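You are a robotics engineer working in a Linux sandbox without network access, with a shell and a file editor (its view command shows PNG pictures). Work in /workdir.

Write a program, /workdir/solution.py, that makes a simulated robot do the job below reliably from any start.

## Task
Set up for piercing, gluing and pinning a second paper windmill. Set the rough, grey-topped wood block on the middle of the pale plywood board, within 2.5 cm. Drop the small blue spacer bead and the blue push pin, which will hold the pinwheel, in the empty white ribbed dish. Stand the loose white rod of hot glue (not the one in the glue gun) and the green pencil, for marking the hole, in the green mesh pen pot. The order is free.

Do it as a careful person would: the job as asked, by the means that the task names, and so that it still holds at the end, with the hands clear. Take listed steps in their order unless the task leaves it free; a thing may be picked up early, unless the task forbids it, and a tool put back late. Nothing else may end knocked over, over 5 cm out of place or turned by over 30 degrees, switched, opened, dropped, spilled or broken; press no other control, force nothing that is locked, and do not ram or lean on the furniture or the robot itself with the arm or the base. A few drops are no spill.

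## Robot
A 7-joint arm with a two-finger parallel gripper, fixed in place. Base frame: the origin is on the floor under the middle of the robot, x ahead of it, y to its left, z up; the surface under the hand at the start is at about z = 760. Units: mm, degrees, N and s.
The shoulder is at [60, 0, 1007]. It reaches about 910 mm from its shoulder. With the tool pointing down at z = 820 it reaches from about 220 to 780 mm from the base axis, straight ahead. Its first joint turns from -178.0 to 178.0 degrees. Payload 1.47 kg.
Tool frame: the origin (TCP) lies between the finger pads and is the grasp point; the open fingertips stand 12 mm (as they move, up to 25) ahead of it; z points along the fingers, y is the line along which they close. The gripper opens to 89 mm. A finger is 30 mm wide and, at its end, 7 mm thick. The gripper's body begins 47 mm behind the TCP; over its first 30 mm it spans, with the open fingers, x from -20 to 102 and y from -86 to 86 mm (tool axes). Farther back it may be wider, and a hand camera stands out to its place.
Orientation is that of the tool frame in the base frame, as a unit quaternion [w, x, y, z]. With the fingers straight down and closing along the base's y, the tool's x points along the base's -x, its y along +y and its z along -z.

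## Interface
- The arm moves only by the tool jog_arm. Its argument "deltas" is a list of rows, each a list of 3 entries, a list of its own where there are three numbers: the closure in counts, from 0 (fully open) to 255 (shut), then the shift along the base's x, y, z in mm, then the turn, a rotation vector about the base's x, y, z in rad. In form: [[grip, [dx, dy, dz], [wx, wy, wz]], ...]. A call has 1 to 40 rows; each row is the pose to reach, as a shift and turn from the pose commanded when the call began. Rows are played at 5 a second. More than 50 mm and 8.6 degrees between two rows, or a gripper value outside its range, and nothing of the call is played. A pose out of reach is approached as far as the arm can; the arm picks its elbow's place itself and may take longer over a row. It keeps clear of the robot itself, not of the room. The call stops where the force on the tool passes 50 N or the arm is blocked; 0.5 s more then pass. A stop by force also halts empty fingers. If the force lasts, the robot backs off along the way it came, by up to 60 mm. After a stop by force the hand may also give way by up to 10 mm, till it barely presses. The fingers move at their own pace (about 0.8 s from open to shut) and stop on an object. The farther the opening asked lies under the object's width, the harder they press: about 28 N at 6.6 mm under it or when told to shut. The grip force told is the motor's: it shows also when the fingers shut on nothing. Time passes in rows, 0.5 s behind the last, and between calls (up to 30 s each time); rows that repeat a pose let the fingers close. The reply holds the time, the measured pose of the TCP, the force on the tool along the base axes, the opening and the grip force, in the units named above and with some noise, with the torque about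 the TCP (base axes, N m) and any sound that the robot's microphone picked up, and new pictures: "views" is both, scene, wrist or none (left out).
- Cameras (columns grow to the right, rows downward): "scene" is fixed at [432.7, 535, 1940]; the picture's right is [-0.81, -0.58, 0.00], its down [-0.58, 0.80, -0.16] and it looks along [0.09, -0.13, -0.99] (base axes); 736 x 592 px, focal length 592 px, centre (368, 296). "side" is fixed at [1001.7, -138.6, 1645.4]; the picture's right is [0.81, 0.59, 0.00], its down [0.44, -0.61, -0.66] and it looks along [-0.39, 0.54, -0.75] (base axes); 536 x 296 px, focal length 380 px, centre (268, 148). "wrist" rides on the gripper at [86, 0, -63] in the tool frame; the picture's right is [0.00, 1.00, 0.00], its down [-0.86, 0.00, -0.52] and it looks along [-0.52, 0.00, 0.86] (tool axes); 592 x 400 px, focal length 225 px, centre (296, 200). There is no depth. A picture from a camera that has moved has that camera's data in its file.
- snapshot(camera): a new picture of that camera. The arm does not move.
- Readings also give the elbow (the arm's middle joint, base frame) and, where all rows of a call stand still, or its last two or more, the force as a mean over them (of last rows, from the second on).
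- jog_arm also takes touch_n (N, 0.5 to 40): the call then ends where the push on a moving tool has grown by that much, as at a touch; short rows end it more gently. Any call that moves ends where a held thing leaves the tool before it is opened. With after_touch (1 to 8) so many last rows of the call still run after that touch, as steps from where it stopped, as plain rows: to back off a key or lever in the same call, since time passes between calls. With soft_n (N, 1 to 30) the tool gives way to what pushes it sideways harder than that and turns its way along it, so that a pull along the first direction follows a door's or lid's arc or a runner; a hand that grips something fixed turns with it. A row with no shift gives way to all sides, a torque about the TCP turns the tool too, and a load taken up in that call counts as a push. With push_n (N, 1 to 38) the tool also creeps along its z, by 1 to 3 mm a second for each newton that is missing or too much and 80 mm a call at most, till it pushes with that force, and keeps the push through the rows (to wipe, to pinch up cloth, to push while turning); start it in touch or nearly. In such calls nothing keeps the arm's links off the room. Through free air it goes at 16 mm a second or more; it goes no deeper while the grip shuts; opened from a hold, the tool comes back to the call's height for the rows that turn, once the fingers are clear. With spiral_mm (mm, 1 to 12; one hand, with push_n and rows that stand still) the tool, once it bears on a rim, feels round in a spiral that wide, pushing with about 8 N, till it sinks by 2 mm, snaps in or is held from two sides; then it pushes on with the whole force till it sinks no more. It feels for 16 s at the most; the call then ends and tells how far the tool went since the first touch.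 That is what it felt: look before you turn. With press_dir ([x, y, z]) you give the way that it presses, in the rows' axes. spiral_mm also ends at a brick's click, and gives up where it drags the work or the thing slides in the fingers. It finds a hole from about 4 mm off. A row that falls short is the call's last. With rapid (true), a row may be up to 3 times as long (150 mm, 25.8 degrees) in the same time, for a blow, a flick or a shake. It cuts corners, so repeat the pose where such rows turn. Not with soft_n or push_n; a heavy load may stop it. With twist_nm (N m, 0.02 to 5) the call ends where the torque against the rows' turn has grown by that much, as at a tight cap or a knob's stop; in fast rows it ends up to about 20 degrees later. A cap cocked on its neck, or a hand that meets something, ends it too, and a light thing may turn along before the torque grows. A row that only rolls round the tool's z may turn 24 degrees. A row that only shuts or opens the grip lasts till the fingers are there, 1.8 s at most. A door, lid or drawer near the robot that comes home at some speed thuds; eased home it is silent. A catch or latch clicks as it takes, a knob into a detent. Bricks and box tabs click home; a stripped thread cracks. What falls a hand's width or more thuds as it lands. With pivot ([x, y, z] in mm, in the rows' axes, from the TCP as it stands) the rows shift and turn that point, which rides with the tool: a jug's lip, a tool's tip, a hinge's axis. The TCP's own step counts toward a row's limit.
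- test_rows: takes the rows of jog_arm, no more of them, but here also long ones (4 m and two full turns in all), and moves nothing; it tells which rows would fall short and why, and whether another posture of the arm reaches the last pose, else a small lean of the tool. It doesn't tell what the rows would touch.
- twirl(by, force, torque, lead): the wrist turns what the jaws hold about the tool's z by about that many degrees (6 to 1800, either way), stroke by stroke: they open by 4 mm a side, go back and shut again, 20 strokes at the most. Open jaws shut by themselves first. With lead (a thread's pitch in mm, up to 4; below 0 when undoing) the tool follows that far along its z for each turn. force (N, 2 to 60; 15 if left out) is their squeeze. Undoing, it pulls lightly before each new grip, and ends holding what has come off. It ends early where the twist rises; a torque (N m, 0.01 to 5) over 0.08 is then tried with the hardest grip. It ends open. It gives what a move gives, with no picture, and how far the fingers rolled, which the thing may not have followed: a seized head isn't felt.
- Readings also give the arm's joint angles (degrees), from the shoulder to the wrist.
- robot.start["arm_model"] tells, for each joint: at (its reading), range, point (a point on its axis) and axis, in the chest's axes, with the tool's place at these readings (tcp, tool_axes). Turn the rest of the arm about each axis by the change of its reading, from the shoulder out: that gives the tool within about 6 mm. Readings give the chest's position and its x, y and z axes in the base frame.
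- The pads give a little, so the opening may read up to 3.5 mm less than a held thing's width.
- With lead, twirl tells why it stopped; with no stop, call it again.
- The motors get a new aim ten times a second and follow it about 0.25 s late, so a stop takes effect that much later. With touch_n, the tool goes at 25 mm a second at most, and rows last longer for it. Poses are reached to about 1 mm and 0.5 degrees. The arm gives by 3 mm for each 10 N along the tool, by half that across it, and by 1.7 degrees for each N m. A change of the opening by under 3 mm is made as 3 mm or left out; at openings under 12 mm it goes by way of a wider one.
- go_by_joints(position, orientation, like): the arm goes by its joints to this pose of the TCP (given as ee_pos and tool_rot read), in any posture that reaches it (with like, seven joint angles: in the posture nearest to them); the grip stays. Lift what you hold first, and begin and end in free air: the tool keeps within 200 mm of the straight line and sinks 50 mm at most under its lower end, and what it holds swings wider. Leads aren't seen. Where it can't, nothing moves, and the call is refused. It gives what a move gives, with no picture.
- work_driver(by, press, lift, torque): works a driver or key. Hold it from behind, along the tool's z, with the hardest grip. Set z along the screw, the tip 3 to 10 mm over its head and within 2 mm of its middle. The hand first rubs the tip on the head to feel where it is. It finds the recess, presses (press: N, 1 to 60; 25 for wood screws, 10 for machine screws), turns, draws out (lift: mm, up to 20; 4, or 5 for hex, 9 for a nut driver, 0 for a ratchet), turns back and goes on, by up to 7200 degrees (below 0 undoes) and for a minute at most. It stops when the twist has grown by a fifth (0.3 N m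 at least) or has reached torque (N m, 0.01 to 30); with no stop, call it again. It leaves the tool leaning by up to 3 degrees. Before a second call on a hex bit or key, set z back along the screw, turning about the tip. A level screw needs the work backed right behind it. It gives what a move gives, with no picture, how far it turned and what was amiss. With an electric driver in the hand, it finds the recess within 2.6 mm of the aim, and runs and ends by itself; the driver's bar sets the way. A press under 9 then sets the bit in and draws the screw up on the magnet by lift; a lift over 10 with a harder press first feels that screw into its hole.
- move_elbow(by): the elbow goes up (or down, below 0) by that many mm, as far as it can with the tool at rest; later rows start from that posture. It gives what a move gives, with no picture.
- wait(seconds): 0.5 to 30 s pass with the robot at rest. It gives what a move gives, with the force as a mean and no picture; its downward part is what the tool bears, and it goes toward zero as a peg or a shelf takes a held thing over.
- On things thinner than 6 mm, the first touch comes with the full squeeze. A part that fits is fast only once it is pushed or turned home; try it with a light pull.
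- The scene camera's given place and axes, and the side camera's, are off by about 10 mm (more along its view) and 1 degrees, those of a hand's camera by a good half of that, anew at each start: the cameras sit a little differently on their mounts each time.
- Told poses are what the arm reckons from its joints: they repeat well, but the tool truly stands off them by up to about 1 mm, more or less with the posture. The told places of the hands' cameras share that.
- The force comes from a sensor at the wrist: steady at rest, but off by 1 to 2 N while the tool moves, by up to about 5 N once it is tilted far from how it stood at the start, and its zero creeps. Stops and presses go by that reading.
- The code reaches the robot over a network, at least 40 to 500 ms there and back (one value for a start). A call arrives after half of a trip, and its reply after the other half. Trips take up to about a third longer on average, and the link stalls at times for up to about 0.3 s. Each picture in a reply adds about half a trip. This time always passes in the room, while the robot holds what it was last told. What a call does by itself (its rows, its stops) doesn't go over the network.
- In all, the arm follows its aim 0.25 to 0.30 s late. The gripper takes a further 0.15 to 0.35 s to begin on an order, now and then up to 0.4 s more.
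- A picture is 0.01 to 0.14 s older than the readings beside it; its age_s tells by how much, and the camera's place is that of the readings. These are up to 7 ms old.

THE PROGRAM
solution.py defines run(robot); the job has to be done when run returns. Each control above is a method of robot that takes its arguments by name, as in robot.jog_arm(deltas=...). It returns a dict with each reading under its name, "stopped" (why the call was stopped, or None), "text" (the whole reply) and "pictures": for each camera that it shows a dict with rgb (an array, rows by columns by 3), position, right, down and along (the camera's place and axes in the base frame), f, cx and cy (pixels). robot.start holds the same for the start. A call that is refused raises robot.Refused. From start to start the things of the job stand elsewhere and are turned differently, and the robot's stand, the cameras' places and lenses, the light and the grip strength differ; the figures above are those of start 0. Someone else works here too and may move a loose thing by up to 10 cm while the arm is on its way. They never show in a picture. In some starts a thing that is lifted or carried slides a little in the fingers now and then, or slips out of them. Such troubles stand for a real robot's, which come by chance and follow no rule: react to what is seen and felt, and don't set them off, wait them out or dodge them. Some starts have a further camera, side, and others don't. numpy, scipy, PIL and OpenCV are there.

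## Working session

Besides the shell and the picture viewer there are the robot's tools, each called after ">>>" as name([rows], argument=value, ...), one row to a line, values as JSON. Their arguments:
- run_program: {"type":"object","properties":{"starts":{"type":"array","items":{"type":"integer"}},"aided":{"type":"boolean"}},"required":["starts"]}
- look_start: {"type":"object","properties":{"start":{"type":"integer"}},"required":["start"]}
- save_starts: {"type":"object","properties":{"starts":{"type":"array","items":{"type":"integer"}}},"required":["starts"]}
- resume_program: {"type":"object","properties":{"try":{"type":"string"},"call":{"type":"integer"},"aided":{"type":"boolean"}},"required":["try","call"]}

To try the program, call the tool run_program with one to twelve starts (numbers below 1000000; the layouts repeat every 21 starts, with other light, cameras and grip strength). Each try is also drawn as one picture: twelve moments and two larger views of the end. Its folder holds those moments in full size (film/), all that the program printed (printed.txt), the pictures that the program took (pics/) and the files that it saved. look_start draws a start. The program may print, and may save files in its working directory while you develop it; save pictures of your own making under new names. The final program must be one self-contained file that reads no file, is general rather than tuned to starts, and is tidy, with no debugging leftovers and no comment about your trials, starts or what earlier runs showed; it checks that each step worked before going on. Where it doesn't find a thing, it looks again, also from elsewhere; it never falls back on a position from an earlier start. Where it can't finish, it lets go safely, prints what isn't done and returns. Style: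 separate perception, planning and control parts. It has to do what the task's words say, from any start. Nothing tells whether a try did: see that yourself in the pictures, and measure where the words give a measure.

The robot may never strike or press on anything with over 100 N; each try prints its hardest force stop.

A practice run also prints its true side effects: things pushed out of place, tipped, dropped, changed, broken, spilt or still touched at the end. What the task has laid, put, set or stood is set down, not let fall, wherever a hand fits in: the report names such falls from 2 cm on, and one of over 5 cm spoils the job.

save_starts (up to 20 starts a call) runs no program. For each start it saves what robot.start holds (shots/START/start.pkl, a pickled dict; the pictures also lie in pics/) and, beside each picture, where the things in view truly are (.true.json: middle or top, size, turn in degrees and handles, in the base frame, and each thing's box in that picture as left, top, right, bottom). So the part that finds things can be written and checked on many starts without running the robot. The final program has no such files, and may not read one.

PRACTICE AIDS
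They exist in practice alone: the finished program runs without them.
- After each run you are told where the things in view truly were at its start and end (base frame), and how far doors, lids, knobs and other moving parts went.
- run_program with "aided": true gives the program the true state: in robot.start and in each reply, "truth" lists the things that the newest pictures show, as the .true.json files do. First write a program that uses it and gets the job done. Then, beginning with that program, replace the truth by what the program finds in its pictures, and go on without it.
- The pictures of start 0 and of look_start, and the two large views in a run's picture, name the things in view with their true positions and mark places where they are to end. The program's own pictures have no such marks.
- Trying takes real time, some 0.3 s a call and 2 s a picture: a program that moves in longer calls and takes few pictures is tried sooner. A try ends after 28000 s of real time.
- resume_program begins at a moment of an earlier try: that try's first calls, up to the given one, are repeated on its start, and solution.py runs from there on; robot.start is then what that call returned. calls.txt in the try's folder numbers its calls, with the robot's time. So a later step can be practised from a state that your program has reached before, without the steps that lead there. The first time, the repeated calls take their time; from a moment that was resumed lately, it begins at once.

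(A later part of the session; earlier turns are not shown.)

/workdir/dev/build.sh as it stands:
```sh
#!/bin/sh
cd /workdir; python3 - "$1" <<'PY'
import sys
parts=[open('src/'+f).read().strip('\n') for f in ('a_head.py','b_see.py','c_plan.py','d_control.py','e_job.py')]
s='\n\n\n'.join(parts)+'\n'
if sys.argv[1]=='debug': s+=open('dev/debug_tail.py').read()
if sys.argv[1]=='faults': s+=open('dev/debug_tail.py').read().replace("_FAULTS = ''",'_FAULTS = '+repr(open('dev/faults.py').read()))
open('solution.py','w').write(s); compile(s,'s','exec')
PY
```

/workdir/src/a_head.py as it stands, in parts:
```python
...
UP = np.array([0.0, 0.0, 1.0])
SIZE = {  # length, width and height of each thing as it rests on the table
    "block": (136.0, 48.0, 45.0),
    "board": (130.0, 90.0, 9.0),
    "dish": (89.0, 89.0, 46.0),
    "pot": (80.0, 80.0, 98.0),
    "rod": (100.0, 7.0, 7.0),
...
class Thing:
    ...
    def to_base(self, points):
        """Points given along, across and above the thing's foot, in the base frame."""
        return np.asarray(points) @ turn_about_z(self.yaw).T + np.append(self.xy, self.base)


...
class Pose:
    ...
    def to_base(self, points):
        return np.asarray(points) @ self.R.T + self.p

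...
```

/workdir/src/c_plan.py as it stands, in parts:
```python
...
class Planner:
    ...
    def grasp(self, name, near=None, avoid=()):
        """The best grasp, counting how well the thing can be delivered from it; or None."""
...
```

```bash
cd /workdir && cat src/c_plan.py
```

```text
# ======================================================================================
# Planning
# ======================================================================================

class Arm:
    """Kinematics of the arm, for many postures at once."""

    LEVER = 300.0  # mm that count as much as one radian
    ELBOW_MIN = np.radians(31.0)  # the elbow is straight at about 23 degrees
    STIFFNESS = (20.0, 10.0, 80.0, 10.0, 80.0, 10.0, 40.0)  # mm of miss that each joint's radian is worth

    def __init__(self, start):
        model, chest = start["arm_model"], np.array(start["chest position"])
        self.zero = np.radians(model["at"])
        self.points = np.array(model["point"]) + chest
        self.axes = np.array(model["axis"]) / np.linalg.norm(model["axis"], axis=1)[:, None]
        self.tcp = np.array(model["tcp"]) + chest
        self.tool = Rotation.from_matrix(np.array(model["tool_axes"]).T).as_matrix()
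        self.shoulder = self.points[0]
        self.low, self.high = (np.radians(model["range"]) + np.radians([8, -8])).T
        self.low[3] = self.ELBOW_MIN

    def bearing(self, xy):
        return np.arctan2(xy[1] - self.shoulder[1], xy[0] - self.shoulder[0])

    def forward(self, q):
        """Tool places and axes, and the joints' places and axes, for the rows of q."""
        R, t = np.tile(np.eye(3), (len(q), 1, 1)), np.zeros((len(q), 3))
        places, axes = [], []
        for point, axis, angle in zip(self.points, self.axes, (q - self.zero).T):
            places.append(R @ point + t)
            axes.append(R @ axis)
            R = R @ Rotation.from_rotvec(np.outer(angle, axis)).as_matrix()
            t = places[-1] - R @ point
        return R @ self.tcp + t, R @ self.tool, np.stack(places, 1), np.stack(axes, 1)

    def linearise(self, p, R, q):
        """By how much the postures miss the poses, and what each joint does about it."""
        at, turned, places, axes = self.forward(q)
        miss = np.hstack([p - at, self.LEVER * Rotation.from_matrix(R @ turned.transpose(0, 2, 1)).as_rotvec()])
        return miss, np.concatenate([np.cross(axes, at[:, None] - places), self.LEVER * axes], 2)

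    def inverse(self, p, R, q, rounds=45):
        """Postures near q, with the elbow up, for the poses; and which of them get there."""
        for _ in range(rounds):
            miss, J = self.linearise(p, R, q)
            back = J @ np.linalg.inv(J.transpose(0, 2, 1) @ J + 60.0 * np.eye(6))
            pull = -0.15 * q * np.eye(7)[2]
            step = pull + np.einsum("nij,nj->ni", back, miss - np.einsum("nij,ni->nj", J, pull))
            step *= np.minimum(1.0, 0.3 / (np.abs(step).max(1, keepdims=True) + 1e-9))
            q = np.clip(q + step, self.low, self.high)
        return q, np.linalg.norm(miss, axis=1) < 1.0

    def deflect(self, seeds, p):
        """The postures bent toward other tool places, with little turn of the tool and no wrist flip."""
        q, R, stiffness = seeds, self.forward(seeds)[1], np.diag(self.STIFFNESS) ** 2
        for _ in range(20):
            miss, J = self.linearise(p, R, q)
            pull = J @ miss[..., None] + ((seeds - q) @ stiffness)[..., None]
            step = np.linalg.solve(J @ J.transpose(0, 2, 1) + stiffness, pull)[..., 0]
            q = np.clip(q + np.clip(step, -0.2, 0.2), self.low, self.high)
        return q

    def strain(self, q):
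        """A cost that grows near the joints' ends and in awkward postures."""
        room = np.degrees(np.minimum(q - self.low, self.high - q))
        angle = np.degrees(q)
        return ((np.clip(1 - room / 25, 0, 1) ** 2).sum(1) * 2 + np.abs(angle[:, 2]) / 60
                + np.clip(10 - angle[:, 5], 0, None) / 60 + np.abs(angle[:, 4]) / 300
                + np.abs(angle[:, 6]) / 500)

    def solve(self, poses):
        """Gives each pose its easiest posture; returns the strains, infinite if out of reach."""
        p, R = np.array([x.p for x in poses]), np.array([x.R for x in poses])
        least = np.full(len(poses), np.inf)
        for roll in (0.0, -1.2, 1.2):
            q = np.tile([0.0, 0.4, 0.0, 1.6, roll, 0.9, 0.0], (len(poses), 1))
            q[:, 0] = self.bearing((p - 200 * R[:, :, 2]).T)
            off = self.forward(q)[1].transpose(0, 2, 1) @ R
            q[:, 6] = np.arctan2(off[:, 1, 0] - off[:, 0, 1], off[:, 0, 0] + off[:, 1, 1])
            q, reached = self.inverse(p, R, np.clip(q, self.low, self.high))
            strain = np.where(reached, self.strain(q), np.inf)
            for k in np.flatnonzero(strain < least):
                least[k], poses[k].q = strain[k], q[k]
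        return least

    def follow(self, poses, seeds):
        """As solve, but in postures that the seeds lead to without a swing of the wrist."""
        q, reached = self.inverse(np.array([x.p for x in poses]), np.array([x.R for x in poses]), seeds, 25)
        for pose, angles in zip(poses, q):
            pose.q = angles
        return np.where(reached & (np.abs(q - seeds)[:, 4] < 1.3), self.strain(q), np.inf)


BODY = np.vstack([box_points(*box, 12.0) for box in (
    ((-20, 20), (-52, 52), (-77, -47)),
    ((-38, 38), (-54, 54), (-150, -77)),
    ((68, 103), (-18, 18), (-92, -46)),  # the camera
    ((38, 75), (-6, 6), (-125, -85)),  # its bracket
    ((-82, -30), (-23, 23), (-125, -68)))])  # the box opposite
WRIST_RADIUS = 56.0


@lru_cache(maxsize=32)
def hand_points(gap):
    boxes = finger_boxes(gap)
    return np.vstack([BODY] + [box_points(*box, 4.5 if box[2][1] > -5 else 9.0) for box in boxes])


def outside_distance(*excess):
    """Signed distance from a shape, given by how far a point exceeds each of its bounds."""
    excess = np.array(excess)
    return np.linalg.norm(np.maximum(excess, 0), axis=0) + np.minimum(excess.max(0), 0)


def segment_distance(points, a, b):
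    along = np.clip((points - a) @ (b - a) / ((b - a) @ (b - a)), 0, 1)
    return np.linalg.norm(points - a - along[..., None] * (b - a), axis=-1)


def thing_distance(thing, points):
    length, width, _ = SIZE[thing.name]
    offset, above = points[:, :2] - thing.xy, points[:, 2] - thing.top
    if thing.name in HOLLOW:
        inner, floor = HOLLOW[thing.name]
        radius = np.hypot(*offset.T)
        wall = outside_distance(np.maximum(radius - width / 2, inner - radius), above)
        return np.minimum(wall, outside_distance(radius - width / 2, points[:, 2] - thing.base - floor))
    along, across = np.abs(offset @ turn_about_z(thing.yaw)[:2, :2]).T
    return outside_distance(along - length / 2, across - width / 2, above)


class Room:
    """What the hand has to stay clear of: all but the thing that it handles."""

    FAR = 60.0

    def __init__(self, world, handled=None):
        self.things = [thing for name, thing in world.things.items() if name != handled]
        self.standing = [ends for name, ends in world.standing.items() if name != handled]
        self.table = world.table

    def distance(self, points):
        least = np.minimum(self.table.distance(points), self.FAR + WRIST_RADIUS)
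        middle = points[:, :2].mean(0)
        spread = np.linalg.norm(points[:, :2] - middle, axis=1).max()
        for thing in self.things:
            if np.linalg.norm(thing.xy - middle) < spread + SIZE[thing.name][0] / 2 + self.FAR:
                least = np.minimum(least, thing_distance(thing, points))
        for foot, head in self.standing:
            least = np.minimum(least, segment_distance(points, foot, head) - 4.0)
        return least

    def clearance(self, poses, shape):
        """The least room between a shape (tool frame) at the poses and anything on the table."""
        points = np.vstack([pose.to_base(shape) for pose in poses])
        ceiling = max([TABLE_Z + 60] + [t.top for t in self.things] + [h[2] for _, h in self.standing])
        points = points[points[:, 2] < ceiling + self.FAR]
        return min(self.distance(points).min(), self.FAR) if len(points) else self.FAR

    def wrist_clearance(self, arm, q):
        """The same for the arm's last links, which also have to miss the table."""
        p, R, places, _ = arm.forward(np.array(q))
        balls = np.vstack([places[:, 5], places[:, 6], p - 190 * R[:, :, 2],
                           0.75 * places[:, 5] + 0.25 * places[:, 3]])
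        return np.minimum(self.distance(balls), balls[:, 2] - TABLE_Z).min() - WRIST_RADIUS


def crowding(clearance, wanted):
    """A cost that is nil from the wanted clearance on, and prohibitive at none."""
    return np.inf if clearance < 1.0 else 8.0 * max(0.0, 1 - clearance / wanted) ** 2


@dataclass
class Move:
    """A straight way in from a hover pose to the pose where the fingers shut or open."""
    pose: Pose
    hover: Pose
    gap: float
    cost: float
    tilt: float = 0.0
    load: np.ndarray = field(default_factory=lambda: np.zeros((0, 3)))  # the thing, in tool axes
    roll: int = 0  # as for a thing, but about the tool's x
    sag: float = 0.0  # how far the load may slide or droop in the fingers on its way

    def following(self, before, after):
        """The same move, for a thing that has shifted and turned a little."""
        turn = turn_about_z(wrap(after.yaw - before.yaw, np.pi) if after.name in ("block", *STICKS) else 0.0)
        pose, hover = (Pose(turn @ (x.p - before.middle) + after.middle, turn @ x.R, x.q)
                       for x in (self.pose, self.hover))
        return replace(self, pose=pose, hover=hover)

    def part_way(self, share):
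        return self.pose.shifted((self.hover.p - self.pose.p) * share)

    def sweep(self):
        return [self.part_way(share) for share in (0, 0.1, 0.25, 0.5, 0.75, 1)]


def by_cost(moves):
    """The possible ones among the moves, cheapest first."""
    return sorted((move for move in moves if move.cost < np.inf), key=lambda move: move.cost)


def table_grasp(thing, point, azimuth, tilt, pad_x, gap, cost):
    """The fingertips' lowest corner level with the thing's foot, their edge at pad_x over the point."""
    R = tool_axes(azimuth, tilt)
    p = np.append(point, 0.0) - R @ [pad_x, 0.0, tip_reach(gap)]
    p[2] = thing.base + PAD_HALF_WIDTH * abs(np.sin(tilt)) + tip_reach(gap) * np.cos(tilt)
    back = UP - R[:, 2]
    hover = Pose(p + 95.0 * back / np.linalg.norm(back), R)
    return Move(Pose(p, R), hover, gap, cost, tilt)


def trinket_grasps(thing):
    """Across the pin's head; any way round on the bead. Upright wherever the arm allows."""
    manners = ((0, 0, 0), (0, -7, 0.8), (0, 7, 0.8), (10, -7, 1), (20, -9, 2), (32, -11, 3.5),
               (0, -12, 5), (0, 12, 5))  # tilt, place on the pads, cost
    for turn, (tilt, pad_x, cost), gap in product(np.radians(range(0, 360, 15)), manners, (30.0, 21.0)):
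        cost += 6 * abs(np.sin(turn)) * ramp(thing.slender, 1.3, 1.6) + (30 - gap) / 9
        move = table_grasp(thing, thing.xy, thing.yaw + turn, np.radians(tilt), pad_x, gap, cost)
        yield replace(move, load=move.pose.to_tool([thing.middle]))


def stick_grasps(thing):
    """Best near the upper end to be, with the fingers leaning toward the foot to be.

    Fingers that come askew turn the stick their way as they close."""
    spots = {"rod": ((90, 0), (84, 0.5), (77, 1.5), (60, 4), (35, 5), (12, 5)),  # way from the foot, cost
             "pencil": ((122, 0), (135, 0.4), (150, 1.2), (110, 1), (95, 2.5), (55, 5), (22, 5))}
    manners = ((26.0, 0), (18.0, 0), (36.0, 28), (36.0, -28), (46.0, 48), (46.0, -48))  # opening, skew
    half = SIZE[thing.name][0] / 2
    for flip, tilt, (from_foot, cost), (gap, skew) in product(
            (0, np.pi), (30, 22, 38, 14, 45, 0), spots[thing.name], manners):
        point = thing.xy + heading(thing.yaw + flip)[:2] * (half - from_foot)
        azimuth = thing.yaw + flip + np.radians(skew)
        cost += abs(tilt - 30) / 10 + abs(26 - gap) / 8 + (skew / 12) ** 2
        move = table_grasp(thing, point, azimuth, np.radians(tilt), -PAD_HALF_WIDTH if tilt else 0.0, gap, cost)
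        spine = np.outer(np.linspace(from_foot, from_foot - 2 * half, 30), heading(azimuth))
        yield replace(move, load=move.pose.to_tool(np.append(point, thing.middle[2]) + spine), sag=22.0)


def block_grasps(thing):
    """Across its width, near its middle; leaning or askew only where nothing else reaches.

    A block that has to be rolled is taken higher up, so that the hand will miss the table."""
    length, width, height = SIZE["block"]
    faces = box_points((-length / 2, length / 2), (-width / 2, width / 2), (-height / 2, height / 2), 12)
    manners = ((76.0, 0, 0), (60.0, 0, 0), (80.0, 14, 0), (80.0, -14, 0), (88.0, 0, 24), (88.0, 0, -24),
               *product([88.0], (12, -12), (16, -16)))  # opening, lean to the side, skew
    for flip, tilt, shift, (gap, lean, skew) in product(
            (0, np.pi), (0, 10, 20, 30, 38, -10), (0, -15, 15, -30), manners):
        azimuth = thing.yaw + flip + np.radians(skew)
        upright = tool_axes(azimuth, np.radians(tilt))
        R = Rotation.from_rotvec(heading(azimuth) * np.radians(lean)).as_matrix() @ upright
        grip = heading(azimuth) * shift + UP * (26.0 if thing.roll else 14.0) - upright[:, 2] * 6.0
        p = thing.middle + grip + (heading(thing.yaw + flip) - heading(azimuth)) * shift
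        back = UP - R[:, 2]
        cost = abs(tilt) / 10 + abs(shift) / 12 + abs(76 - gap) / 14 + abs(lean) / 2 + abs(skew) / 2.5
        yield Move(Pose(p, R), Pose(p + 105.0 * back / np.linalg.norm(back), R), gap, cost, np.radians(tilt),
                   (faces @ turn_about_z(azimuth).T - grip) @ upright, -thing.roll if flip else thing.roll, sag=6.0)


def grasps(thing):
    if thing.name in TRINKETS:
        return list(trinket_grasps(thing))
    return list(stick_grasps(thing) if thing.name in STICKS else block_grasps(thing))


def dish_releases(dish, grasp, world):
    """The fingertips a little over the dish's floor, beside what already lies there."""
    floor = dish.base + HOLLOW["dish"][1]
    for turn, tilt, height, aside in product(range(0, 360, 20), (0, 10, 20, 30), (9, 16, 25), (9, -9, 0)):
        R = tool_axes(np.radians(turn), np.radians(tilt))
        tips = np.append(dish.xy, floor + height) + heading(np.radians(turn)) * aside
        p = tips - R @ [grasp.load[0, 0], 0, tip_reach(12.0)]
        apart = min([np.linalg.norm(tips[:2] - spot.xy) for spot in world.in_dish], default=9.0 + abs(aside))
        swing = np.linalg.norm(turn_between(grasp.pose.R, R))
        cost = tilt / 12 + (height - 9) / 8 + 0.5 * swing + max(18.0 - apart, 0) / 5
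        yield Move(Pose(p, R), Pose(p + UP * (52.0 - height), R), 18.0, cost, np.radians(tilt), grasp.load)


def board_releases(board, grasp, world):
    """The block level on the board's middle, and along it where the arm allows."""
    for turn in range(0, 360, 15):
        R = tool_axes(board.yaw + np.radians(turn), grasp.tilt)
        block = grasp.load @ R.T
        p = np.append(board.xy, board.top) - np.append(block[:, :2].mean(0), block[:, 2].min())
        swing = np.linalg.norm(turn_between(grasp.pose.R, R))
        cost = 0.8 * abs(np.sin(np.radians(turn))) + 0.1 * swing
        yield Move(Pose(p, R), Pose(p + UP * 35.0, R), 68.0, cost, grasp.tilt, grasp.load)


def pot_releases(pot, grasp, world):
    """The stick's foot on the pot's floor, its head leaning to the wall beyond the fingers.

    A short stick stays put when it is steep. A long one would slide to the far wall, so it is
    set there at once, and so that it crosses and passes the stick that already stands there."""
    inner, floor = HOLLOW["pot"]
    foot, head = grasp.load[0], grasp.load[-1]
    slant = np.arctan2((foot - head)[2], (foot - head)[0])
    depth = SIZE["pot"][2] - floor
    long = np.linalg.norm(head - foot) > 1.3 * depth
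    backs, heights = ((-26, -18, -9), (0,)) if long else ((-9, 0, -20), (0, 7, 14))  # of the foot
    sides = (0, -7, 7, -12, 12) if world.standing else (0,)
    for turn, back, out, side, height in product(range(0, 360, 20), backs, (25, 20, 13), sides, heights):
        way = heading(np.radians(turn))
        tilt = np.pi / 2 - slant - np.arctan2(out - back, depth)
        R = tool_axes(np.radians(turn) + np.pi, -tilt)
        p = np.append(pot.xy, pot.base + floor + height) + way * back + np.cross(UP, way) * side - R @ foot
        if np.hypot(max(out, -back), side) > inner - 8 or p[2] < pot.top - 10:
            continue
        cost = (25 - out) / 10 + abs(back - backs[0]) / 10 + abs(side) / 15 + height / 4 + np.degrees(tilt) / 40
        passing = Pose(p, R).to_base(grasp.load)[:, None] + np.outer(np.arange(0, depth, 6), UP)
        for low, high in world.standing.values():
            cost += max(0.0, 13.0 - segment_distance(passing, low, high).min()) / 2
            cost += 2.0 * ramp(abs(wrap(np.radians(turn) - np.arctan2(*(high - low)[1::-1]), np.pi)), 0.7, 0.2)
        yield Move(Pose(p, R), Pose(p + UP * (SIZE["pot"][2] + 28.0 - height), R), 15.0, cost, tilt, grasp.load)


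def table_releases(grasp, world):
    """Back on the table, where the thing has room all round and is easy to take again.

    A block that has to be rolled is set on an edge, so far over that it settles on its next face."""
    room, R, height = Room(world), grasp.pose.R, grasp.pose.p[2]
    if grasp.roll:
        azimuth = np.arctan2(R[1, 0], R[0, 0])
        R = Rotation.from_rotvec(heading(azimuth) * grasp.roll).as_matrix() @ tool_axes(azimuth, grasp.tilt)
        height = TABLE_Z - (grasp.load @ R.T)[:, 2].min()
    for turn, way, distance in product(np.radians(range(-180, 180, 30)), np.radians(range(0, 360, 45)), (10, 70, 130)):
        pose = Pose(np.append(grasp.pose.p[:2] + heading(way)[:2] * distance, height), turn_about_z(turn) @ R)
        if world.table.margin(pose.to_base(grasp.load)).min() > (40.0 if grasp.roll else 20.0):
            cost = distance / 100 + 0.6 * abs(turn) + crowding(room.clearance([pose], grasp.load), Room.FAR)
            cost += 3 * ramp(np.linalg.norm(pose.p[:2] - world.shoulder[:2]), 600, 750)
            yield Move(pose, pose.shifted(UP * 35.0), grasp.gap, cost, grasp.tilt, grasp.load)


RELEASES = {"dish": dish_releases, "board": board_releases, "pot": pot_releases}


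class Planner:
    """Picks among the moves, and finds the ways between them."""

    REGRASP = 25.0  # the cost of having to lay a thing down and take it anew
    RISES = (0.0, 25.0, 55.0, 100.0, 160.0, 240.0)  # how far a route may run over its ends

    def __init__(self, arm, world):
        self.arm, self.world = arm, world

    def reachable(self, moves):
        """Those of the moves that the arm can make, with its strain in their costs."""
        strain = self.arm.solve([m.pose for m in moves])
        moves = by_cost(replace(m, cost=m.cost + s) for m, s in zip(moves, strain))
        strain = self.arm.follow([m.hover for m in moves], np.array([m.pose.q for m in moves])) if moves else []
        return by_cost(replace(m, cost=m.cost + s / 2) for m, s in zip(moves, strain))

    def tightness(self, move, room, wanted, carried):
        """The cost of how near a move comes to other things."""
        sweep = move.sweep()
        cost = crowding(room.clearance(sweep, hand_points(move.gap)), wanted)
        cost += crowding(room.wrist_clearance(self.arm, [move.pose.q, move.hover.q]), 25.0)
        if cost < np.inf and carried:
            cost += crowding(room.clearance([pose.shifted(UP * 12.0) for pose in sweep], move.load) + 2.0, 12.0) / 2
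        elif cost < np.inf:
            cost += crowding(room.clearance([move.pose.shifted(UP * 12.0)], move.load) + 2.0, 5.0)
        return cost

    @staticmethod
    def blindness(move, room):
        """The cost of something standing between the hand's camera and the place to grip."""
        spot = move.pose.to_base(min(move.load, key=np.linalg.norm))
        sights = [np.linspace(spot, pose.to_base(CAMERA_PLACE), 30)[4:] for pose in move.sweep()[1::2]]
        return 3.0 * ramp(room.distance(np.vstack(sights)).min(), 9.0, 4.0)

    def ranked(self, moves, room, wanted, carried=False):
        """Yields the moves that the arm reaches and that stay clear, cheapest first."""
        clear, reached, untried = [], [], by_cost(moves)
        while clear or reached or untried:
            cheapest = min((queue for queue in (clear, reached, untried) if queue), key=lambda queue: queue[0].cost)
            if cheapest is untried:
                reached, untried = by_cost(reached + self.reachable(untried[:200])), untried[200:]
            elif cheapest is reached:
                move = reached.pop(0)
                cost = move.cost + self.tightness(move, room, wanted, carried)
                clear = by_cost(clear + [replace(move, cost=cost)])
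            else:
                yield clear.pop(0)

    @staticmethod
    def bias(moves, near, avoid):
        """Favours the moves that are like the one near, and shuns those like the ones to avoid."""
        for move in moves:
            if near:
                move.cost += 1.5 * np.linalg.norm(turn_between(near.pose.R, move.pose.R))
            move.cost += 2.0 * sum(np.linalg.norm(turn_between(m.pose.R, move.pose.R)) < 0.5 for m in avoid)
        return moves

    def release(self, name, grasp, near=None, avoid=()):
        """The best way to let go of a held thing at its goal, or None."""
        goal = self.world.find(GOAL[name])
        moves = self.bias(list(RELEASES[goal.name](goal, grasp, self.world)), near, avoid)
        return next(self.ranked(moves, Room(self.world, name), 7.0, carried=True), None)

    def lay_down(self, grasp):
        """The best way to be rid of a held thing short of its goal."""
        move = next(self.ranked(table_releases(grasp, self.world), Room(self.world), 12.0), None)
        if move is None:
            raise Trouble("no free place on the table")
        return move

    def grasp(self, name, near=None, avoid=()):
        """The best grasp, counting how well the thing can be delivered from it; or None."""
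        moves = self.bias(grasps(self.world.find(name)), near, avoid)
        room, best, releases = Room(self.world, name), None, {}
        for move in self.ranked(moves, room, 12.0):
            easiest = min((release.cost for release in releases.values() if release), default=1.0)
            if best and move.cost + easiest - 1.0 > best.cost:
                break
            hold = 0 if name in TRINKETS else (round(move.tilt, 2), *np.round(move.load.mean(0) / 4))
            if hold not in releases:
                releases[hold] = self.release(name, move)
            cost = move.cost + self.blindness(move, room) + (releases[hold].cost if releases[hold] else self.REGRASP)
            if not best or cost < best.cost:
                best = replace(move, cost=cost)
        return best

    def poses_at(self, q):
        return [Pose(p, R, angles) for p, R, angles in zip(*self.arm.forward(q)[:2], q)]

    def arch(self, start, goal, rises):
        """Poses a short hop apart, from that far over the start to that far over the goal."""
        hops = int(np.ceil(max(np.abs(goal.q - start.q).max() / 0.75, np.linalg.norm(goal.p - start.p) / 220.0, 1)))
        shares = np.linspace(0, 1, hops + 1)[0 if rises[0] else 1:None if rises[1] else -1]
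        if not len(shares):
            return []
        seeds, places = start.q + np.outer(shares, goal.q - start.q), start.p + np.outer(shares, goal.p - start.p)
        places[:, 2] += np.interp(shares, (0, 1), rises)
        for _ in range(12):
            q = self.arm.deflect(seeds, places)
            stretched = np.flatnonzero(q[:, 3] <= self.arm.low[3])
            if not len(stretched):
                break
            for k in stretched:
                places[k] -= 18.0 * heading(self.arm.bearing(places[k]))
        return self.poses_at(q)

    def route(self, start, goal, gap, held=None, avoid=()):
        """The poses to pass on the way, as low as the things on the table allow and none near those to avoid."""
        room = Room(self.world)
        shape = np.vstack([hand_points(gap), held.load]) if held else hand_points(gap)
        ends = [(pose, room.clearance([pose], shape) - 4.0) for pose in self.poses_at(np.array([start.q, goal.q]))]
        floor = min(TABLE_Z + 40.0, *(end.to_base(shape)[:, 2].min() - 12.0 for end, _ in ends))

        def clear(pose, margin):
            """Less than the margin will do only near an end that has less itself."""
            wanted = min(margin, *(spare + 0.3 * np.linalg.norm((pose.p - end.p)[:2]) for end, spare in ends))
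            return pose.to_base(shape)[:, 2].min() > floor and room.clearance([pose], shape) > wanted

        margins = sorted({18.0 + (held.sag if held else 0.0), 18.0, 8.0, 2.0}, reverse=True)
        for margin, rises in product(margins, sorted(product(self.RISES, repeat=2), key=sum)):
            vias = self.arch(start, goal, rises)
            turns = np.array([pose.q for pose in (start, *vias, goal)])
            if (np.abs(np.diff(turns, axis=0)).max() > 1.2
                    or any(np.linalg.norm(via.p - other.p) < 35.0 for via in vias for other in avoid)):
                continue
            q = np.vstack([np.linspace(a, b, 9) for a, b in zip(turns, turns[1:])])
            if all(clear(pose, margin) for pose in self.poses_at(q)) and room.wrist_clearance(self.arm, q) > 0:
                return vias
        raise Trouble("no clear way there")

    def outlook(self, xy, height):
        """A pose from which the camera looks down on a point from about that height."""
        bearing = self.arm.bearing(xy)
        poses, costs = [], []
        for turn, pitch, nearer in product((0, -0.5, 0.5, -1.2, 1.2), (0, 0.2, -0.2, -0.4), (0, 50, 110)):
            R = tool_axes(bearing + turn, CAMERA_PITCH + pitch)
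            camera = np.append(xy, TABLE_Z + height) - heading(bearing) * nearer
            poses.append(Pose(camera - R @ CAMERA_PLACE, R))
            costs.append(abs(turn) + 3 * abs(pitch) + nearer / 40)
        costs = np.array(costs) + self.arm.solve(poses)
        room, shape = Room(self.world), hand_points(FULL_GAP)
        for k in np.argsort(costs):
            if costs[k] < np.inf and room.clearance([poses[k]], shape) > 20:
                return poses[k]
        raise Trouble("no place to look from")
```

```bash
cd /workdir && cat src/d_control.py src/e_job.py
```

```text
# ======================================================================================
# Control
# ======================================================================================

class Hand:
    """Moves the tool and keeps track of what it was told and what it feels."""

    def __init__(self, robot):
        self.robot = robot
        self.reading = robot.start
        self.aim = self.pose
        self.closure = 0
        self.holding = None  # the opening at which the fingers closed on a thing

    @property
    def pose(self):
        w, x, y, z = self.reading["tool_rot"]
        return Pose(np.array(self.reading["ee_pos"], float), Rotation.from_quat([x, y, z, w]).as_matrix(),
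                    np.radians(self.reading["joint angles"]))

    @property
    def gap(self):
        return self.reading["finger_gap"]

    def note(self, reading, goal):
        """Takes a reply in; tells whether the tool got to its goal."""
        self.reading = reading
        pose = self.pose
        arrived = (not reading["stopped"] and np.linalg.norm(pose.p - goal.p) < 3.0
                   and np.linalg.norm(turn_between(pose.R, goal.R)) < 0.03)
        self.aim = goal if arrived else pose
        return arrived

    def check_load(self):
        """Trouble if the fingers have closed on where the held thing was."""
        if self.holding is None:
            return
        if self.reading["stopped"]:
            self.note(self.robot.wait(seconds=0.5), self.aim)
        if self.gap < 0.4 * self.holding:
            self.holding = None
            raise Trouble("it slipped out of the fingers")

    def jog(self, goal, step, **options):
        """A straight move in rows of that length; tells whether it got there."""
        shift, turn = goal.p - self.aim.p, turn_between(self.aim.R, goal.R)
        if np.linalg.norm(shift) < 0.2 and np.linalg.norm(turn) < 0.002:
            return True
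        count = int(np.clip(np.ceil(max(np.linalg.norm(shift) / step, np.linalg.norm(turn) / 0.12)), 1, 40))
        rows = [[self.closure, (shift * s).tolist(), (turn * s).tolist()]
                for s in np.arange(1, count + 1) / count]
        try:
            arrived = self.note(self.robot.jog_arm(deltas=rows, **options), goal)
        except self.robot.Refused:
            return False
        self.check_load()
        return arrived

    def line(self, goal, step=25.0):
        """A straight move through free air."""
        if not self.jog(goal, step) and np.linalg.norm(self.pose.p - goal.p) > 6.0:
            raise Trouble("the arm did not get there")

    def feel(self, goal, step, force=3.0):
        """Moves toward the goal until something is touched; tells whether it was."""
        self.jog(goal, step, touch_n=force)
        return np.linalg.norm(self.aim.p - goal.p) > 0.3

    def advance(self, goal):
        """A careful move near things, where nothing should be touched."""
        if self.feel(goal, 5.0, 4.0) and np.linalg.norm(self.pose.p - goal.p) > 3.0:
            raise Trouble("the hand met something")

    def retreat(self, back, up):
        """Draws the fingers out along themselves, then rises."""
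        self.jog(self.aim.shifted(-self.aim.R[:, 2] * back), 10.0)
        self.jog(self.aim.shifted(UP * up), 25.0)

    def hop(self, goal):
        """A short move by the joints, which also sets the arm's posture; tells whether the robot took it."""
        x, y, z, w = Rotation.from_matrix(goal.R).as_quat()
        try:
            reading = self.robot.go_by_joints(position=goal.p.tolist(), orientation=[w, x, y, z],
                                              like=np.degrees(goal.q).tolist())
        except self.robot.Refused:
            return False
        arrived = self.note(reading, goal)
        self.check_load()
        if not arrived and np.linalg.norm(self.pose.p - goal.p) > 8.0:
            raise Trouble("the arm was stopped on its way")
        return True

    def set_gap(self, gap):
        closure = int(round(255 * (1 - np.clip(gap / FULL_GAP, 0, 1))))
        self.holding = None
        if closure != self.closure:
            self.closure = closure
            self.note(self.robot.jog_arm(deltas=[[closure, [0, 0, 0], [0, 0, 0]]] * 2), self.aim)

    def grip(self, least, most):
        """Shuts the fingers on something of a width in that range."""
        self.set_gap(0.0)
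        if not least < self.gap < most:
            raise Trouble(f"the fingers missed it and closed to {self.gap:.0f} mm")
        self.holding = self.gap

    def picture(self):
        return self.robot.snapshot(camera="wrist")["pictures"]["wrist"]


# ======================================================================================
# The job
# ======================================================================================

class Job:
    """Leads through the steps, and through their repeats where one fails."""

    ATTEMPTS = 8  # for each thing
    SHIFT = 7.0  # a plan is only corrected if its target is found this near, else made anew
    SWEEPS = ((450.0, 470.0), (620.0, 380.0), (400.0, 330.0))  # the camera's distance and height
    LOOK_HEIGHT = {"dish": 230.0, "board": 300.0, "pot": 330.0}

    def __init__(self, robot):
        self.hand, self.arm = Hand(robot), Arm(robot.start)
        self.world = World(self.arm.shoulder, Table([View(robot.start["pictures"]["scene"])]))
        self.planner = Planner(self.arm, self.world)
        self.sector = self.world.sector()
        self.mount = None  # the hand camera's error
        self.stale = True  # whether things may lie elsewhere than the world has them
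        self.grasp = None  # the move by which the held thing was taken
        self.attempts = dict.fromkeys(GOAL, 0)

    # ---- looking ----

    def look(self, held=None):
        view = View(self.hand.picture(), self.hand.pose, self.hand.gap)
        if self.mount is not None:
            view.remount(self.mount)
            view.hide_hand(held.load if held else ())
        return view

    def travel(self, goal, held=None):
        """Goes on by another route where the robot refuses a hop, and straight where it refuses the last."""
        refused = []
        for _ in range(8):
            vias = self.planner.route(self.hand.pose, goal, self.hand.gap, held, refused)
            stuck = next((via for via in vias if not self.hand.hop(via)), None)
            if stuck is None:
                if not self.hand.hop(goal):
                    self.hand.line(goal)
                return
            refused.append(stuck)
        raise Trouble("the robot refuses every way there")

    def sweep(self, distance, height):
        """Pictures from above along the table, starting at the nearer end."""
        first, last = self.sector
        count = max(3, round((last - first) / 0.55))
        bearings = first + (last - first) * (np.arange(count) + 0.5) / count
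        if wrap(self.arm.bearing(self.hand.pose.p) - bearings.mean()) > 0:
            bearings = bearings[::-1]
        views = []
        for bearing in bearings:
            self.travel(self.planner.outlook(self.arm.shoulder[:2] + heading(bearing)[:2] * distance, height))
            views.append(self.look())
        return views

    def calibrate(self, views):
        """Finds the camera's error from pictures of the open fingers and one of the shut."""
        self.hand.set_gap(0.0)
        shut = self.look()
        self.hand.set_gap(FULL_GAP)
        self.mount = mount_error(views + [shut])
        for view in views:
            view.hide_hand()

    def survey(self, wanted, thorough=False):
        """Looks the table over, from more places until the wanted things are found, or from all."""
        self.hand.set_gap(FULL_GAP)
        views = []
        for distance, height in self.SWEEPS:
            views += self.sweep(distance, height)
            if self.mount is None:
                self.calibrate(views)
            self.world.survey(views)
            self.stale = False
            if not thorough and all(name in self.world.things for name in wanted):
                return

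    def inspect(self, goal):
        """Looks at a goal from above and updates what is done there."""
        self.travel(self.planner.outlook(self.world.find(goal).xy, self.LOOK_HEIGHT[goal]))
        self.hand.set_gap(FULL_GAP)
        self.world.inspect(self.look(), goal)

    # ---- steps ----

    def aimed(self, move, target, held=None):
        """The move as corrected by a new look at its target; None if that has shifted too far."""
        before, view = self.world.find(target), self.look(held)
        if target == "board" or not self.world.in_view(view, target):
            return move  # the hand feels its way, and the result is looked at afterwards
        after = self.world.refresh(view, target)
        return move.following(before, after) if np.linalg.norm(after.xy - before.xy) < self.SHIFT else None

    def hover(self, plan, target, tried, held=None):
        """Goes to the start of a move, and plans anew until its target is seen where expected.

        The move joins those tried, so that a repeat comes from another side."""
        move, avoid = None, list(tried)
        for _ in range(3):
            move = plan(move, avoid)
            if move is None:
                raise Trouble(f"no way to get at the {target}")
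            tried[:] = avoid + [move]
            if not held:
                self.hand.set_gap(move.gap)
            self.travel(move.hover, held)
            aimed = self.aimed(move, target, held)
            if aimed:
                return aimed
        raise Trouble(f"the {target} does not keep its place")

    def close_in(self, name, move):
        """Brings the fingers to just over a thing, and aims them again from there."""
        share = 0.38 if name == "block" else 0.17
        self.hand.line(move.hover, 10.0)
        self.hand.advance(move.part_way(share))
        move = self.aimed(move, name)
        if move is None:
            raise Trouble(f"the {name} has moved")
        self.hand.advance(move.part_way(share))
        return move

    def pick(self, name, tried):
        """Takes a thing up; flat ones with the fingertips just off the table."""
        hand = self.hand
        move = self.close_in(name, self.hover(partial(self.planner.grasp, name), name, tried))
        if name == "block":
            hand.advance(move.pose)
        else:
            hand.advance(move.pose.shifted(UP * 4.0))
            hand.feel(move.pose.shifted(-UP * 6.0), 1.0)
            hand.line(Pose(hand.aim.p + UP * 0.4, move.pose.R))
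        hand.grip(*GRIP[name])
        tried.pop()
        self.grasp = replace(move, pose=Pose(hand.aim.p, hand.aim.R, hand.pose.q))
        self.world.take(name)
        hand.line(hand.aim.shifted(UP * (42.0 if name == "block" else 25.0)), 8.0)

    def lower(self, name, move):
        """Feels the held thing down into its place; tells whether it got there."""
        hand = self.hand
        hand.line(move.hover, 10.0)
        if name in TRINKETS:
            return not hand.feel(move.pose, 5.0, 3.0)
        early, late = (16.0, 5.0) if name == "block" else (14.0, 8.0)
        if hand.feel(move.pose.shifted(UP * early), 5.0, 3.0):
            return False
        touched = hand.feel(move.pose.shifted(-UP * late), 1.0, 2.0)
        if name == "block" and not touched:
            raise Trouble("the board is not under the block")
        return True

    def place(self, name):
        """Lets the held thing go at its goal; comes from another side where it meets something."""
        hand, grasp, tried = self.hand, self.grasp, []
        for _ in range(3):
            move = self.hover(partial(self.planner.release, name, grasp), GOAL[name], tried, grasp)
            if self.lower(name, move):
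                break
            hand.line(move.hover, 10.0)
        else:
            raise Trouble(f"something is in the way of the {name}")
        hand.set_gap(max(move.gap, hand.gap + 7.0))
        self.world.expect(name, hand.pose.to_base(grasp.load), hand.pose.R[:, 0])
        hand.retreat(45.0, 70.0 if name == "pencil" else 30.0)

    def lay_down(self):
        """Sets the held thing on the table near where it was taken from."""
        hand, move = self.hand, self.planner.lay_down(self.grasp)
        hand.line(hand.aim.shifted(UP * 20.0), 10.0)
        self.travel(move.hover, self.grasp)
        if not hand.feel(move.pose.shifted(UP * 8.0), 4.0):
            hand.feel(move.pose.shifted(-UP * 12.0), 1.0)
        if self.grasp.roll:
            self.world.roll_axis = self.grasp.roll * move.pose.R[:, 0]

    def let_go(self):
        """Frees the hand and brings it clear, whatever state a step has left it in."""
        hand = self.hand
        try:
            if hand.holding:
                self.lay_down()
        except Trouble:
            if hand.holding:
                hand.holding = None
                hand.feel(hand.aim.shifted(UP * (TABLE_Z - hand.aim.p[2])), 8.0)
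        if hand.closure == 255:
            hand.set_gap(max(hand.gap, 8.0) + 10.0)
        hand.retreat(45.0, max(0.0, TABLE_Z + 170.0 - hand.pose.p[2]))
        self.stale = True

    def attempt(self, name, tried):
        """One go at bringing a thing to its goal."""
        goal, world = GOAL[name], self.world
        if self.stale or name not in world.things or goal not in world.things:
            self.survey([goal] if name in world.standing else [name, goal], thorough=len(tried) > 1)
        if name not in world.things or (name == "block" and world.things[name].base > TABLE_Z):
            self.inspect(goal)
            if name in world.done:
                return
        self.pick(name, tried)
        if self.grasp.roll:
            raise Trouble("its grey side is not up, so it is rolled over")
        self.place(name)
        self.inspect(goal)
        if name not in world.done:
            raise Trouble(f"it is not seen at its place ({goal})")

    def settle(self, name):
        """Tries again where a step fails, as long as attempts are left."""
        tried = []  # the grasps that came to nothing
        while name not in self.world.done and self.attempts[name] < self.ATTEMPTS:
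            self.attempts[name] += 1
            try:
                self.attempt(name, tried)
            except Trouble as trouble:
                print(f"{name}: {trouble}")
                self.let_go()

    def review(self):
        """Checks that what was done still holds."""
        for goal in self.LOOK_HEIGHT:
            try:
                if any(GOAL[name] == goal for name in self.world.done):
                    self.inspect(goal)
            except Trouble as trouble:
                print(f"{goal}: {trouble}")
                self.let_go()

    def run(self):
        """Returns the things that are not at their goals."""
        while True:
            for name in GOAL:
                self.settle(name)
            self.review()
            left = [name for name in GOAL if name not in self.world.done]
            if all(self.attempts[name] >= self.ATTEMPTS for name in left):
                return left
            self.stale = True


def run(robot):
    left = Job(robot).run()
    for name in left:
        print(f"Not done: the {name} was not seen at its place ({GOAL[name]}).")
    if not left:
        print("Done: block on the board, bead and pin in the dish, rod and pencil in the pot.")
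```

```bash
cd /workdir && cp -r src src_v16 && dev/build.sh final && wc -l solution.py && grep -n -i "truth\|debug\|open(\|start [0-9]\|run [0-9]" solution.py; cat dev/brief.sh; cat dev/debug_tail.py | head -80; ls runs | tail -30
```

```text
1591 solution.py
#!/bin/sh
# one line per try: troubles, weakest scores, rod lean
for d in /workdir/runs/$1_start*; do python3 - $d <<'P'
import sys,re
t=open(sys.argv[1]+'/dbg.txt').read()
low={}
for l in t.splitlines():
    if 'survey' in l or 'refresh' in l:
        for n,s in re.findall(r'(\w+):(\d\.\d\d)/',l):
            k=n+('S' if 'survey' in l else ''); low[k]=min(low.get(k,9),float(s))
lim=dict(potS=.5,dishS=.7,blockS=.6,boardS=.7,rodS=.8,pencilS=.65,beadS=.18,pinS=.18,pot=.4,dish=.55,block=.5,board=.7,rod=.75,pencil=.6,bead=.2,pin=.2)
rods=re.findall(r"\('rod', \S+ \S+ \S+, \d+, (\d+)\)",t)
print(sys.argv[1].split('/')[-1],'rod',rods[:1]+rods[-1:],{k:v for k,v in low.items() if v<lim[k]},'surveys',t.count('survey#'),'lowF',t.count('lowered False'),
  [re.sub(r'\s+',' ',l[7:])[:75] for l in t.splitlines() if 'MOVED' in l and ' rod ' not in l or ('STOP' in l and 'changed by' not in l)],'maxcost',max(map(float,re.findall(r'cost (\d+\.\d)',t))))
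P
done


# ---- debug wrapper (development only) ----
import pickle, time, sys, traceback, builtins
_NAMES={'rough wood block':'block','plywood base board':'board','paint dish':'dish','pen pot':'pot','hot glue refill':'rod','pencil':'pencil','spacer bead':'bead','push pin':'pin'}
_plain_run = run
_FAULTS = ''
def run(robot):
    F=open('dbg.txt','w',buffering=1); log=[]; S=dict(job=None,truth={},held=None)
    def dbg(*a): F.write('%6.1f '%S['job'].hand.reading['clock']+' '.join(map(str,a))+'\n')
    def pr(*a): builtins.print(*a); dbg('PRINT',*a)
    globals()['print']=pr
    def r1(x): return np.round(x,1).tolist()
    def picture(self):
        r=robot.snapshot(camera='wrist'); tag=' '.join(f.name for f in traceback.extract_stack()[:-2] if f.name in('sweep','calibrate','inspect','pick','place','hover','review'))+' '+str(S.get('name'))
        log.append(dict(tag=tag,cam='wrist',pic=r['pictures']['wrist'],reading={k:v for k,v in self.reading.items() if k not in('pictures','truth')},truth=r.get('truth',[]),mount=S['job'].mount,world=pickle.dumps({k:{n:(vars(t) if hasattr(t,'xy') else t) for n,t in getattr(S['job'].world,k).items()} for k in('things','standing')})))
        for t in r.get('truth',[]):
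            n=_NAMES.get(t['name'])
            if not n or np.hypot(t['centre'][0]-60,t['centre'][1])>900: continue
            old=S['truth'].get(n)
            if old and n!=S['held'] and np.linalg.norm(np.array(t['centre'])-old['centre'])>3: dbg('  MOVED',n,old['centre'],t['centre'],'tilt',t.get('tilt'))
            S['truth'][n]=t
            if n==S['held'] and self.holding: dbg('  inhand',n,r1(self.pose.to_tool(t['centre'])-S['job'].grasp.load.mean(0)),'tilt',t.get('tilt'),'gap',self.gap)
        return r['pictures']['wrist']
    Hand.picture=picture
    def wrap_(cls,fn,after):
        old=getattr(cls,fn)
        def new(self,*a,**k):
            t=time.process_time(); r=old(self,*a,**k); after(self,a,r,time.process_time()-t); return r
        setattr(cls,fn,new)
    def err(n,t):
        T=S['truth'].get(n); return f"{n}:{t.score:.2f}/{t.seen:.1f}"+(f"/{np.linalg.norm(t.xy-T['centre'][:2]):.0f}" if T else '')
    def mv(m): return None if m is None else f"{r1(m.pose.p)} az {np.degrees(np.arctan2(m.pose.R[1,0],m.pose.R[0,0])):.0f} tilt {np.degrees(m.tilt):.0f} gap {m.gap} cost {m.cost:.1f}"
    wrap_(World,'survey',lambda w,a,r,t:dbg('survey#%d'%(len(log)-1),len(a[0]),*[err(n,x) for n,x in w.things.items()],'%.0fs'%t))
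    wrap_(World,'refresh',lambda w,a,r,t:dbg('  refresh#%d'%(len(log)-1),err(a[1],r)))
    def insp(w,a,r,t):
        dbg('inspect#%d'%(len(log)-1),a[1],sorted(w.done),[(round(s.area),round(float(s.slender),1)) for s in w.in_dish] if a[1]=='dish' else '',
            [(n,r1((f+h)/2-S['truth'][n]['centre']) if n in S['truth'] else '', round(np.degrees(np.arccos((h-f)[2]/np.linalg.norm(h-f)))),S['truth'].get(n,{}).get('tilt')) for n,(f,h) in w.standing.items()] if a[1]=='pot' else '',
            r1(np.array(S['truth']['block']['centre'])-S['truth']['board']['centre']) if a[1]=='board' and 'block' in S['truth'] else '')
        S['held']=None
    wrap_(World,'inspect',insp)
    wrap_(Planner,'grasp',lambda p,a,r,t:(S.update(name=a[0]),dbg('GRASP',a[0],mv(r),'%.1fs'%t)))
    wrap_(Job,'hover',lambda j,a,r,t:dbg('  hover',a[1],mv(r)))
    wrap_(Job,'pick',lambda j,a,r,t:(S.update(held=a[0]),dbg('  picked gap',j.hand.gap,'z',r1(j.grasp.pose.p[2]))))
    wrap_(Job,'lower',lambda j,a,r,t:dbg('  lowered',r,r1(j.hand.pose.p-a[1].pose.p),j.hand.reading['ft_force'],'gap',j.hand.gap))
    wrap_(Job,'let_go',lambda j,a,r,t:S.update(held=None))
    wrap_(Hand,'note',lambda h,a,r,t:dbg('  STOP',a[0]['stopped'][:70],r1(h.pose.p)) if a[0]['stopped'] and 'touch' not in a[0]['stopped'] else None)
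    wrap_(Hand,'hop',lambda h,a,r,t:None if r else dbg('  STOP refused',r1(a[0].p),r1(np.degrees(a[0].q)),'from',h.reading['joint angles']))
    exec(_FAULTS,{**globals(),'S':S,'dbg':dbg,'robot':robot})
    init=Job.__init__
    def new_init(self,robot): init(self,robot); S['job']=self
    Job.__init__=new_init
    try: _plain_run(robot)
    except Exception: pr(traceback.format_exc())
    pickle.dump(log,open('log.pkl','wb'))
024_start85
024_start86
024_start87
024_start88
024_start89
024_start93
025_start100
025_start104
025_start83
025_start90
025_start91
025_start92
025_start94
025_start95
025_start96
025_start97
025_start98
025_start99
026_start101
026_start102
026_start103
026_start105
026_start106
026_start107
026_start108
026_start109
026_start110
026_start111
026_start112
026_start95
```

```bash
cd /workdir && python3 - <<'P'
p='src/c_plan.py'; s=open(p).read()
old='''        passing = Pose(p, R).to_base(grasp.load)[:, None] + np.outer(np.arange(0, depth, 6), UP)
'''
new='''        rise = UP * (SIZE["pot"][2] + 28.0 - height) - way * back  # the foot comes in over the pot's middle
        passing = Pose(p, R).to_base(grasp.load)[:, None] + np.outer(np.linspace(0, 0.75, 16), rise)
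'''
assert old in s; s=s.replace(old,new)
old='''Pose(p + UP * (SIZE["pot"][2] + 28.0 - height), R), 15.0'''
assert old in s; s=s.replace(old,'Pose(p + rise, R), 15.0')
open(p,'w').write(s)
P
awk 'length>120{print FILENAME": "FNR}' src/*.py; dev/build.sh debug; sed -n '/^def pot_releases/,/^def table_releases/p' src/c_plan.py
```

```text
def pot_releases(pot, grasp, world):
    """The stick's foot on the pot's floor, its head leaning to the wall beyond the fingers.

    A short stick stays put when it is steep. A long one would slide to the far wall, so it is
    set there at once, and so that it crosses and passes the stick that already stands there."""
    inner, floor = HOLLOW["pot"]
    foot, head = grasp.load[0], grasp.load[-1]
    slant = np.arctan2((foot - head)[2], (foot - head)[0])
    depth = SIZE["pot"][2] - floor
    long = np.linalg.norm(head - foot) > 1.3 * depth
    backs, heights = ((-26, -18, -9), (0,)) if long else ((-9, 0, -20), (0, 7, 14))  # of the foot
    sides = (0, -7, 7, -12, 12) if world.standing else (0,)
    for turn, back, out, side, height in product(range(0, 360, 20), backs, (25, 20, 13), sides, heights):
        way = heading(np.radians(turn))
        tilt = np.pi / 2 - slant - np.arctan2(out - back, depth)
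        R = tool_axes(np.radians(turn) + np.pi, -tilt)
        p = np.append(pot.xy, pot.base + floor + height) + way * back + np.cross(UP, way) * side - R @ foot
        if np.hypot(max(out, -back), side) > inner - 8 or p[2] < pot.top - 10:
            continue
        cost = (25 - out) / 10 + abs(back - backs[0]) / 10 + abs(side) / 15 + height / 4 + np.degrees(tilt) / 40
        rise = UP * (SIZE["pot"][2] + 28.0 - height) - way * back  # the foot comes in over the pot's middle
        passing = Pose(p, R).to_base(grasp.load)[:, None] + np.outer(np.linspace(0, 0.75, 16), rise)
        for low, high in world.standing.values():
            cost += max(0.0, 13.0 - segment_distance(passing, low, high).min()) / 2
            cost += 2.0 * ramp(abs(wrap(np.radians(turn) - np.arctan2(*(high - low)[1::-1]), np.pi)), 0.7, 0.2)
        yield Move(Pose(p, R), Pose(p + rise, R), 15.0, cost, tilt, grasp.load)


def table_releases(grasp, world):
```

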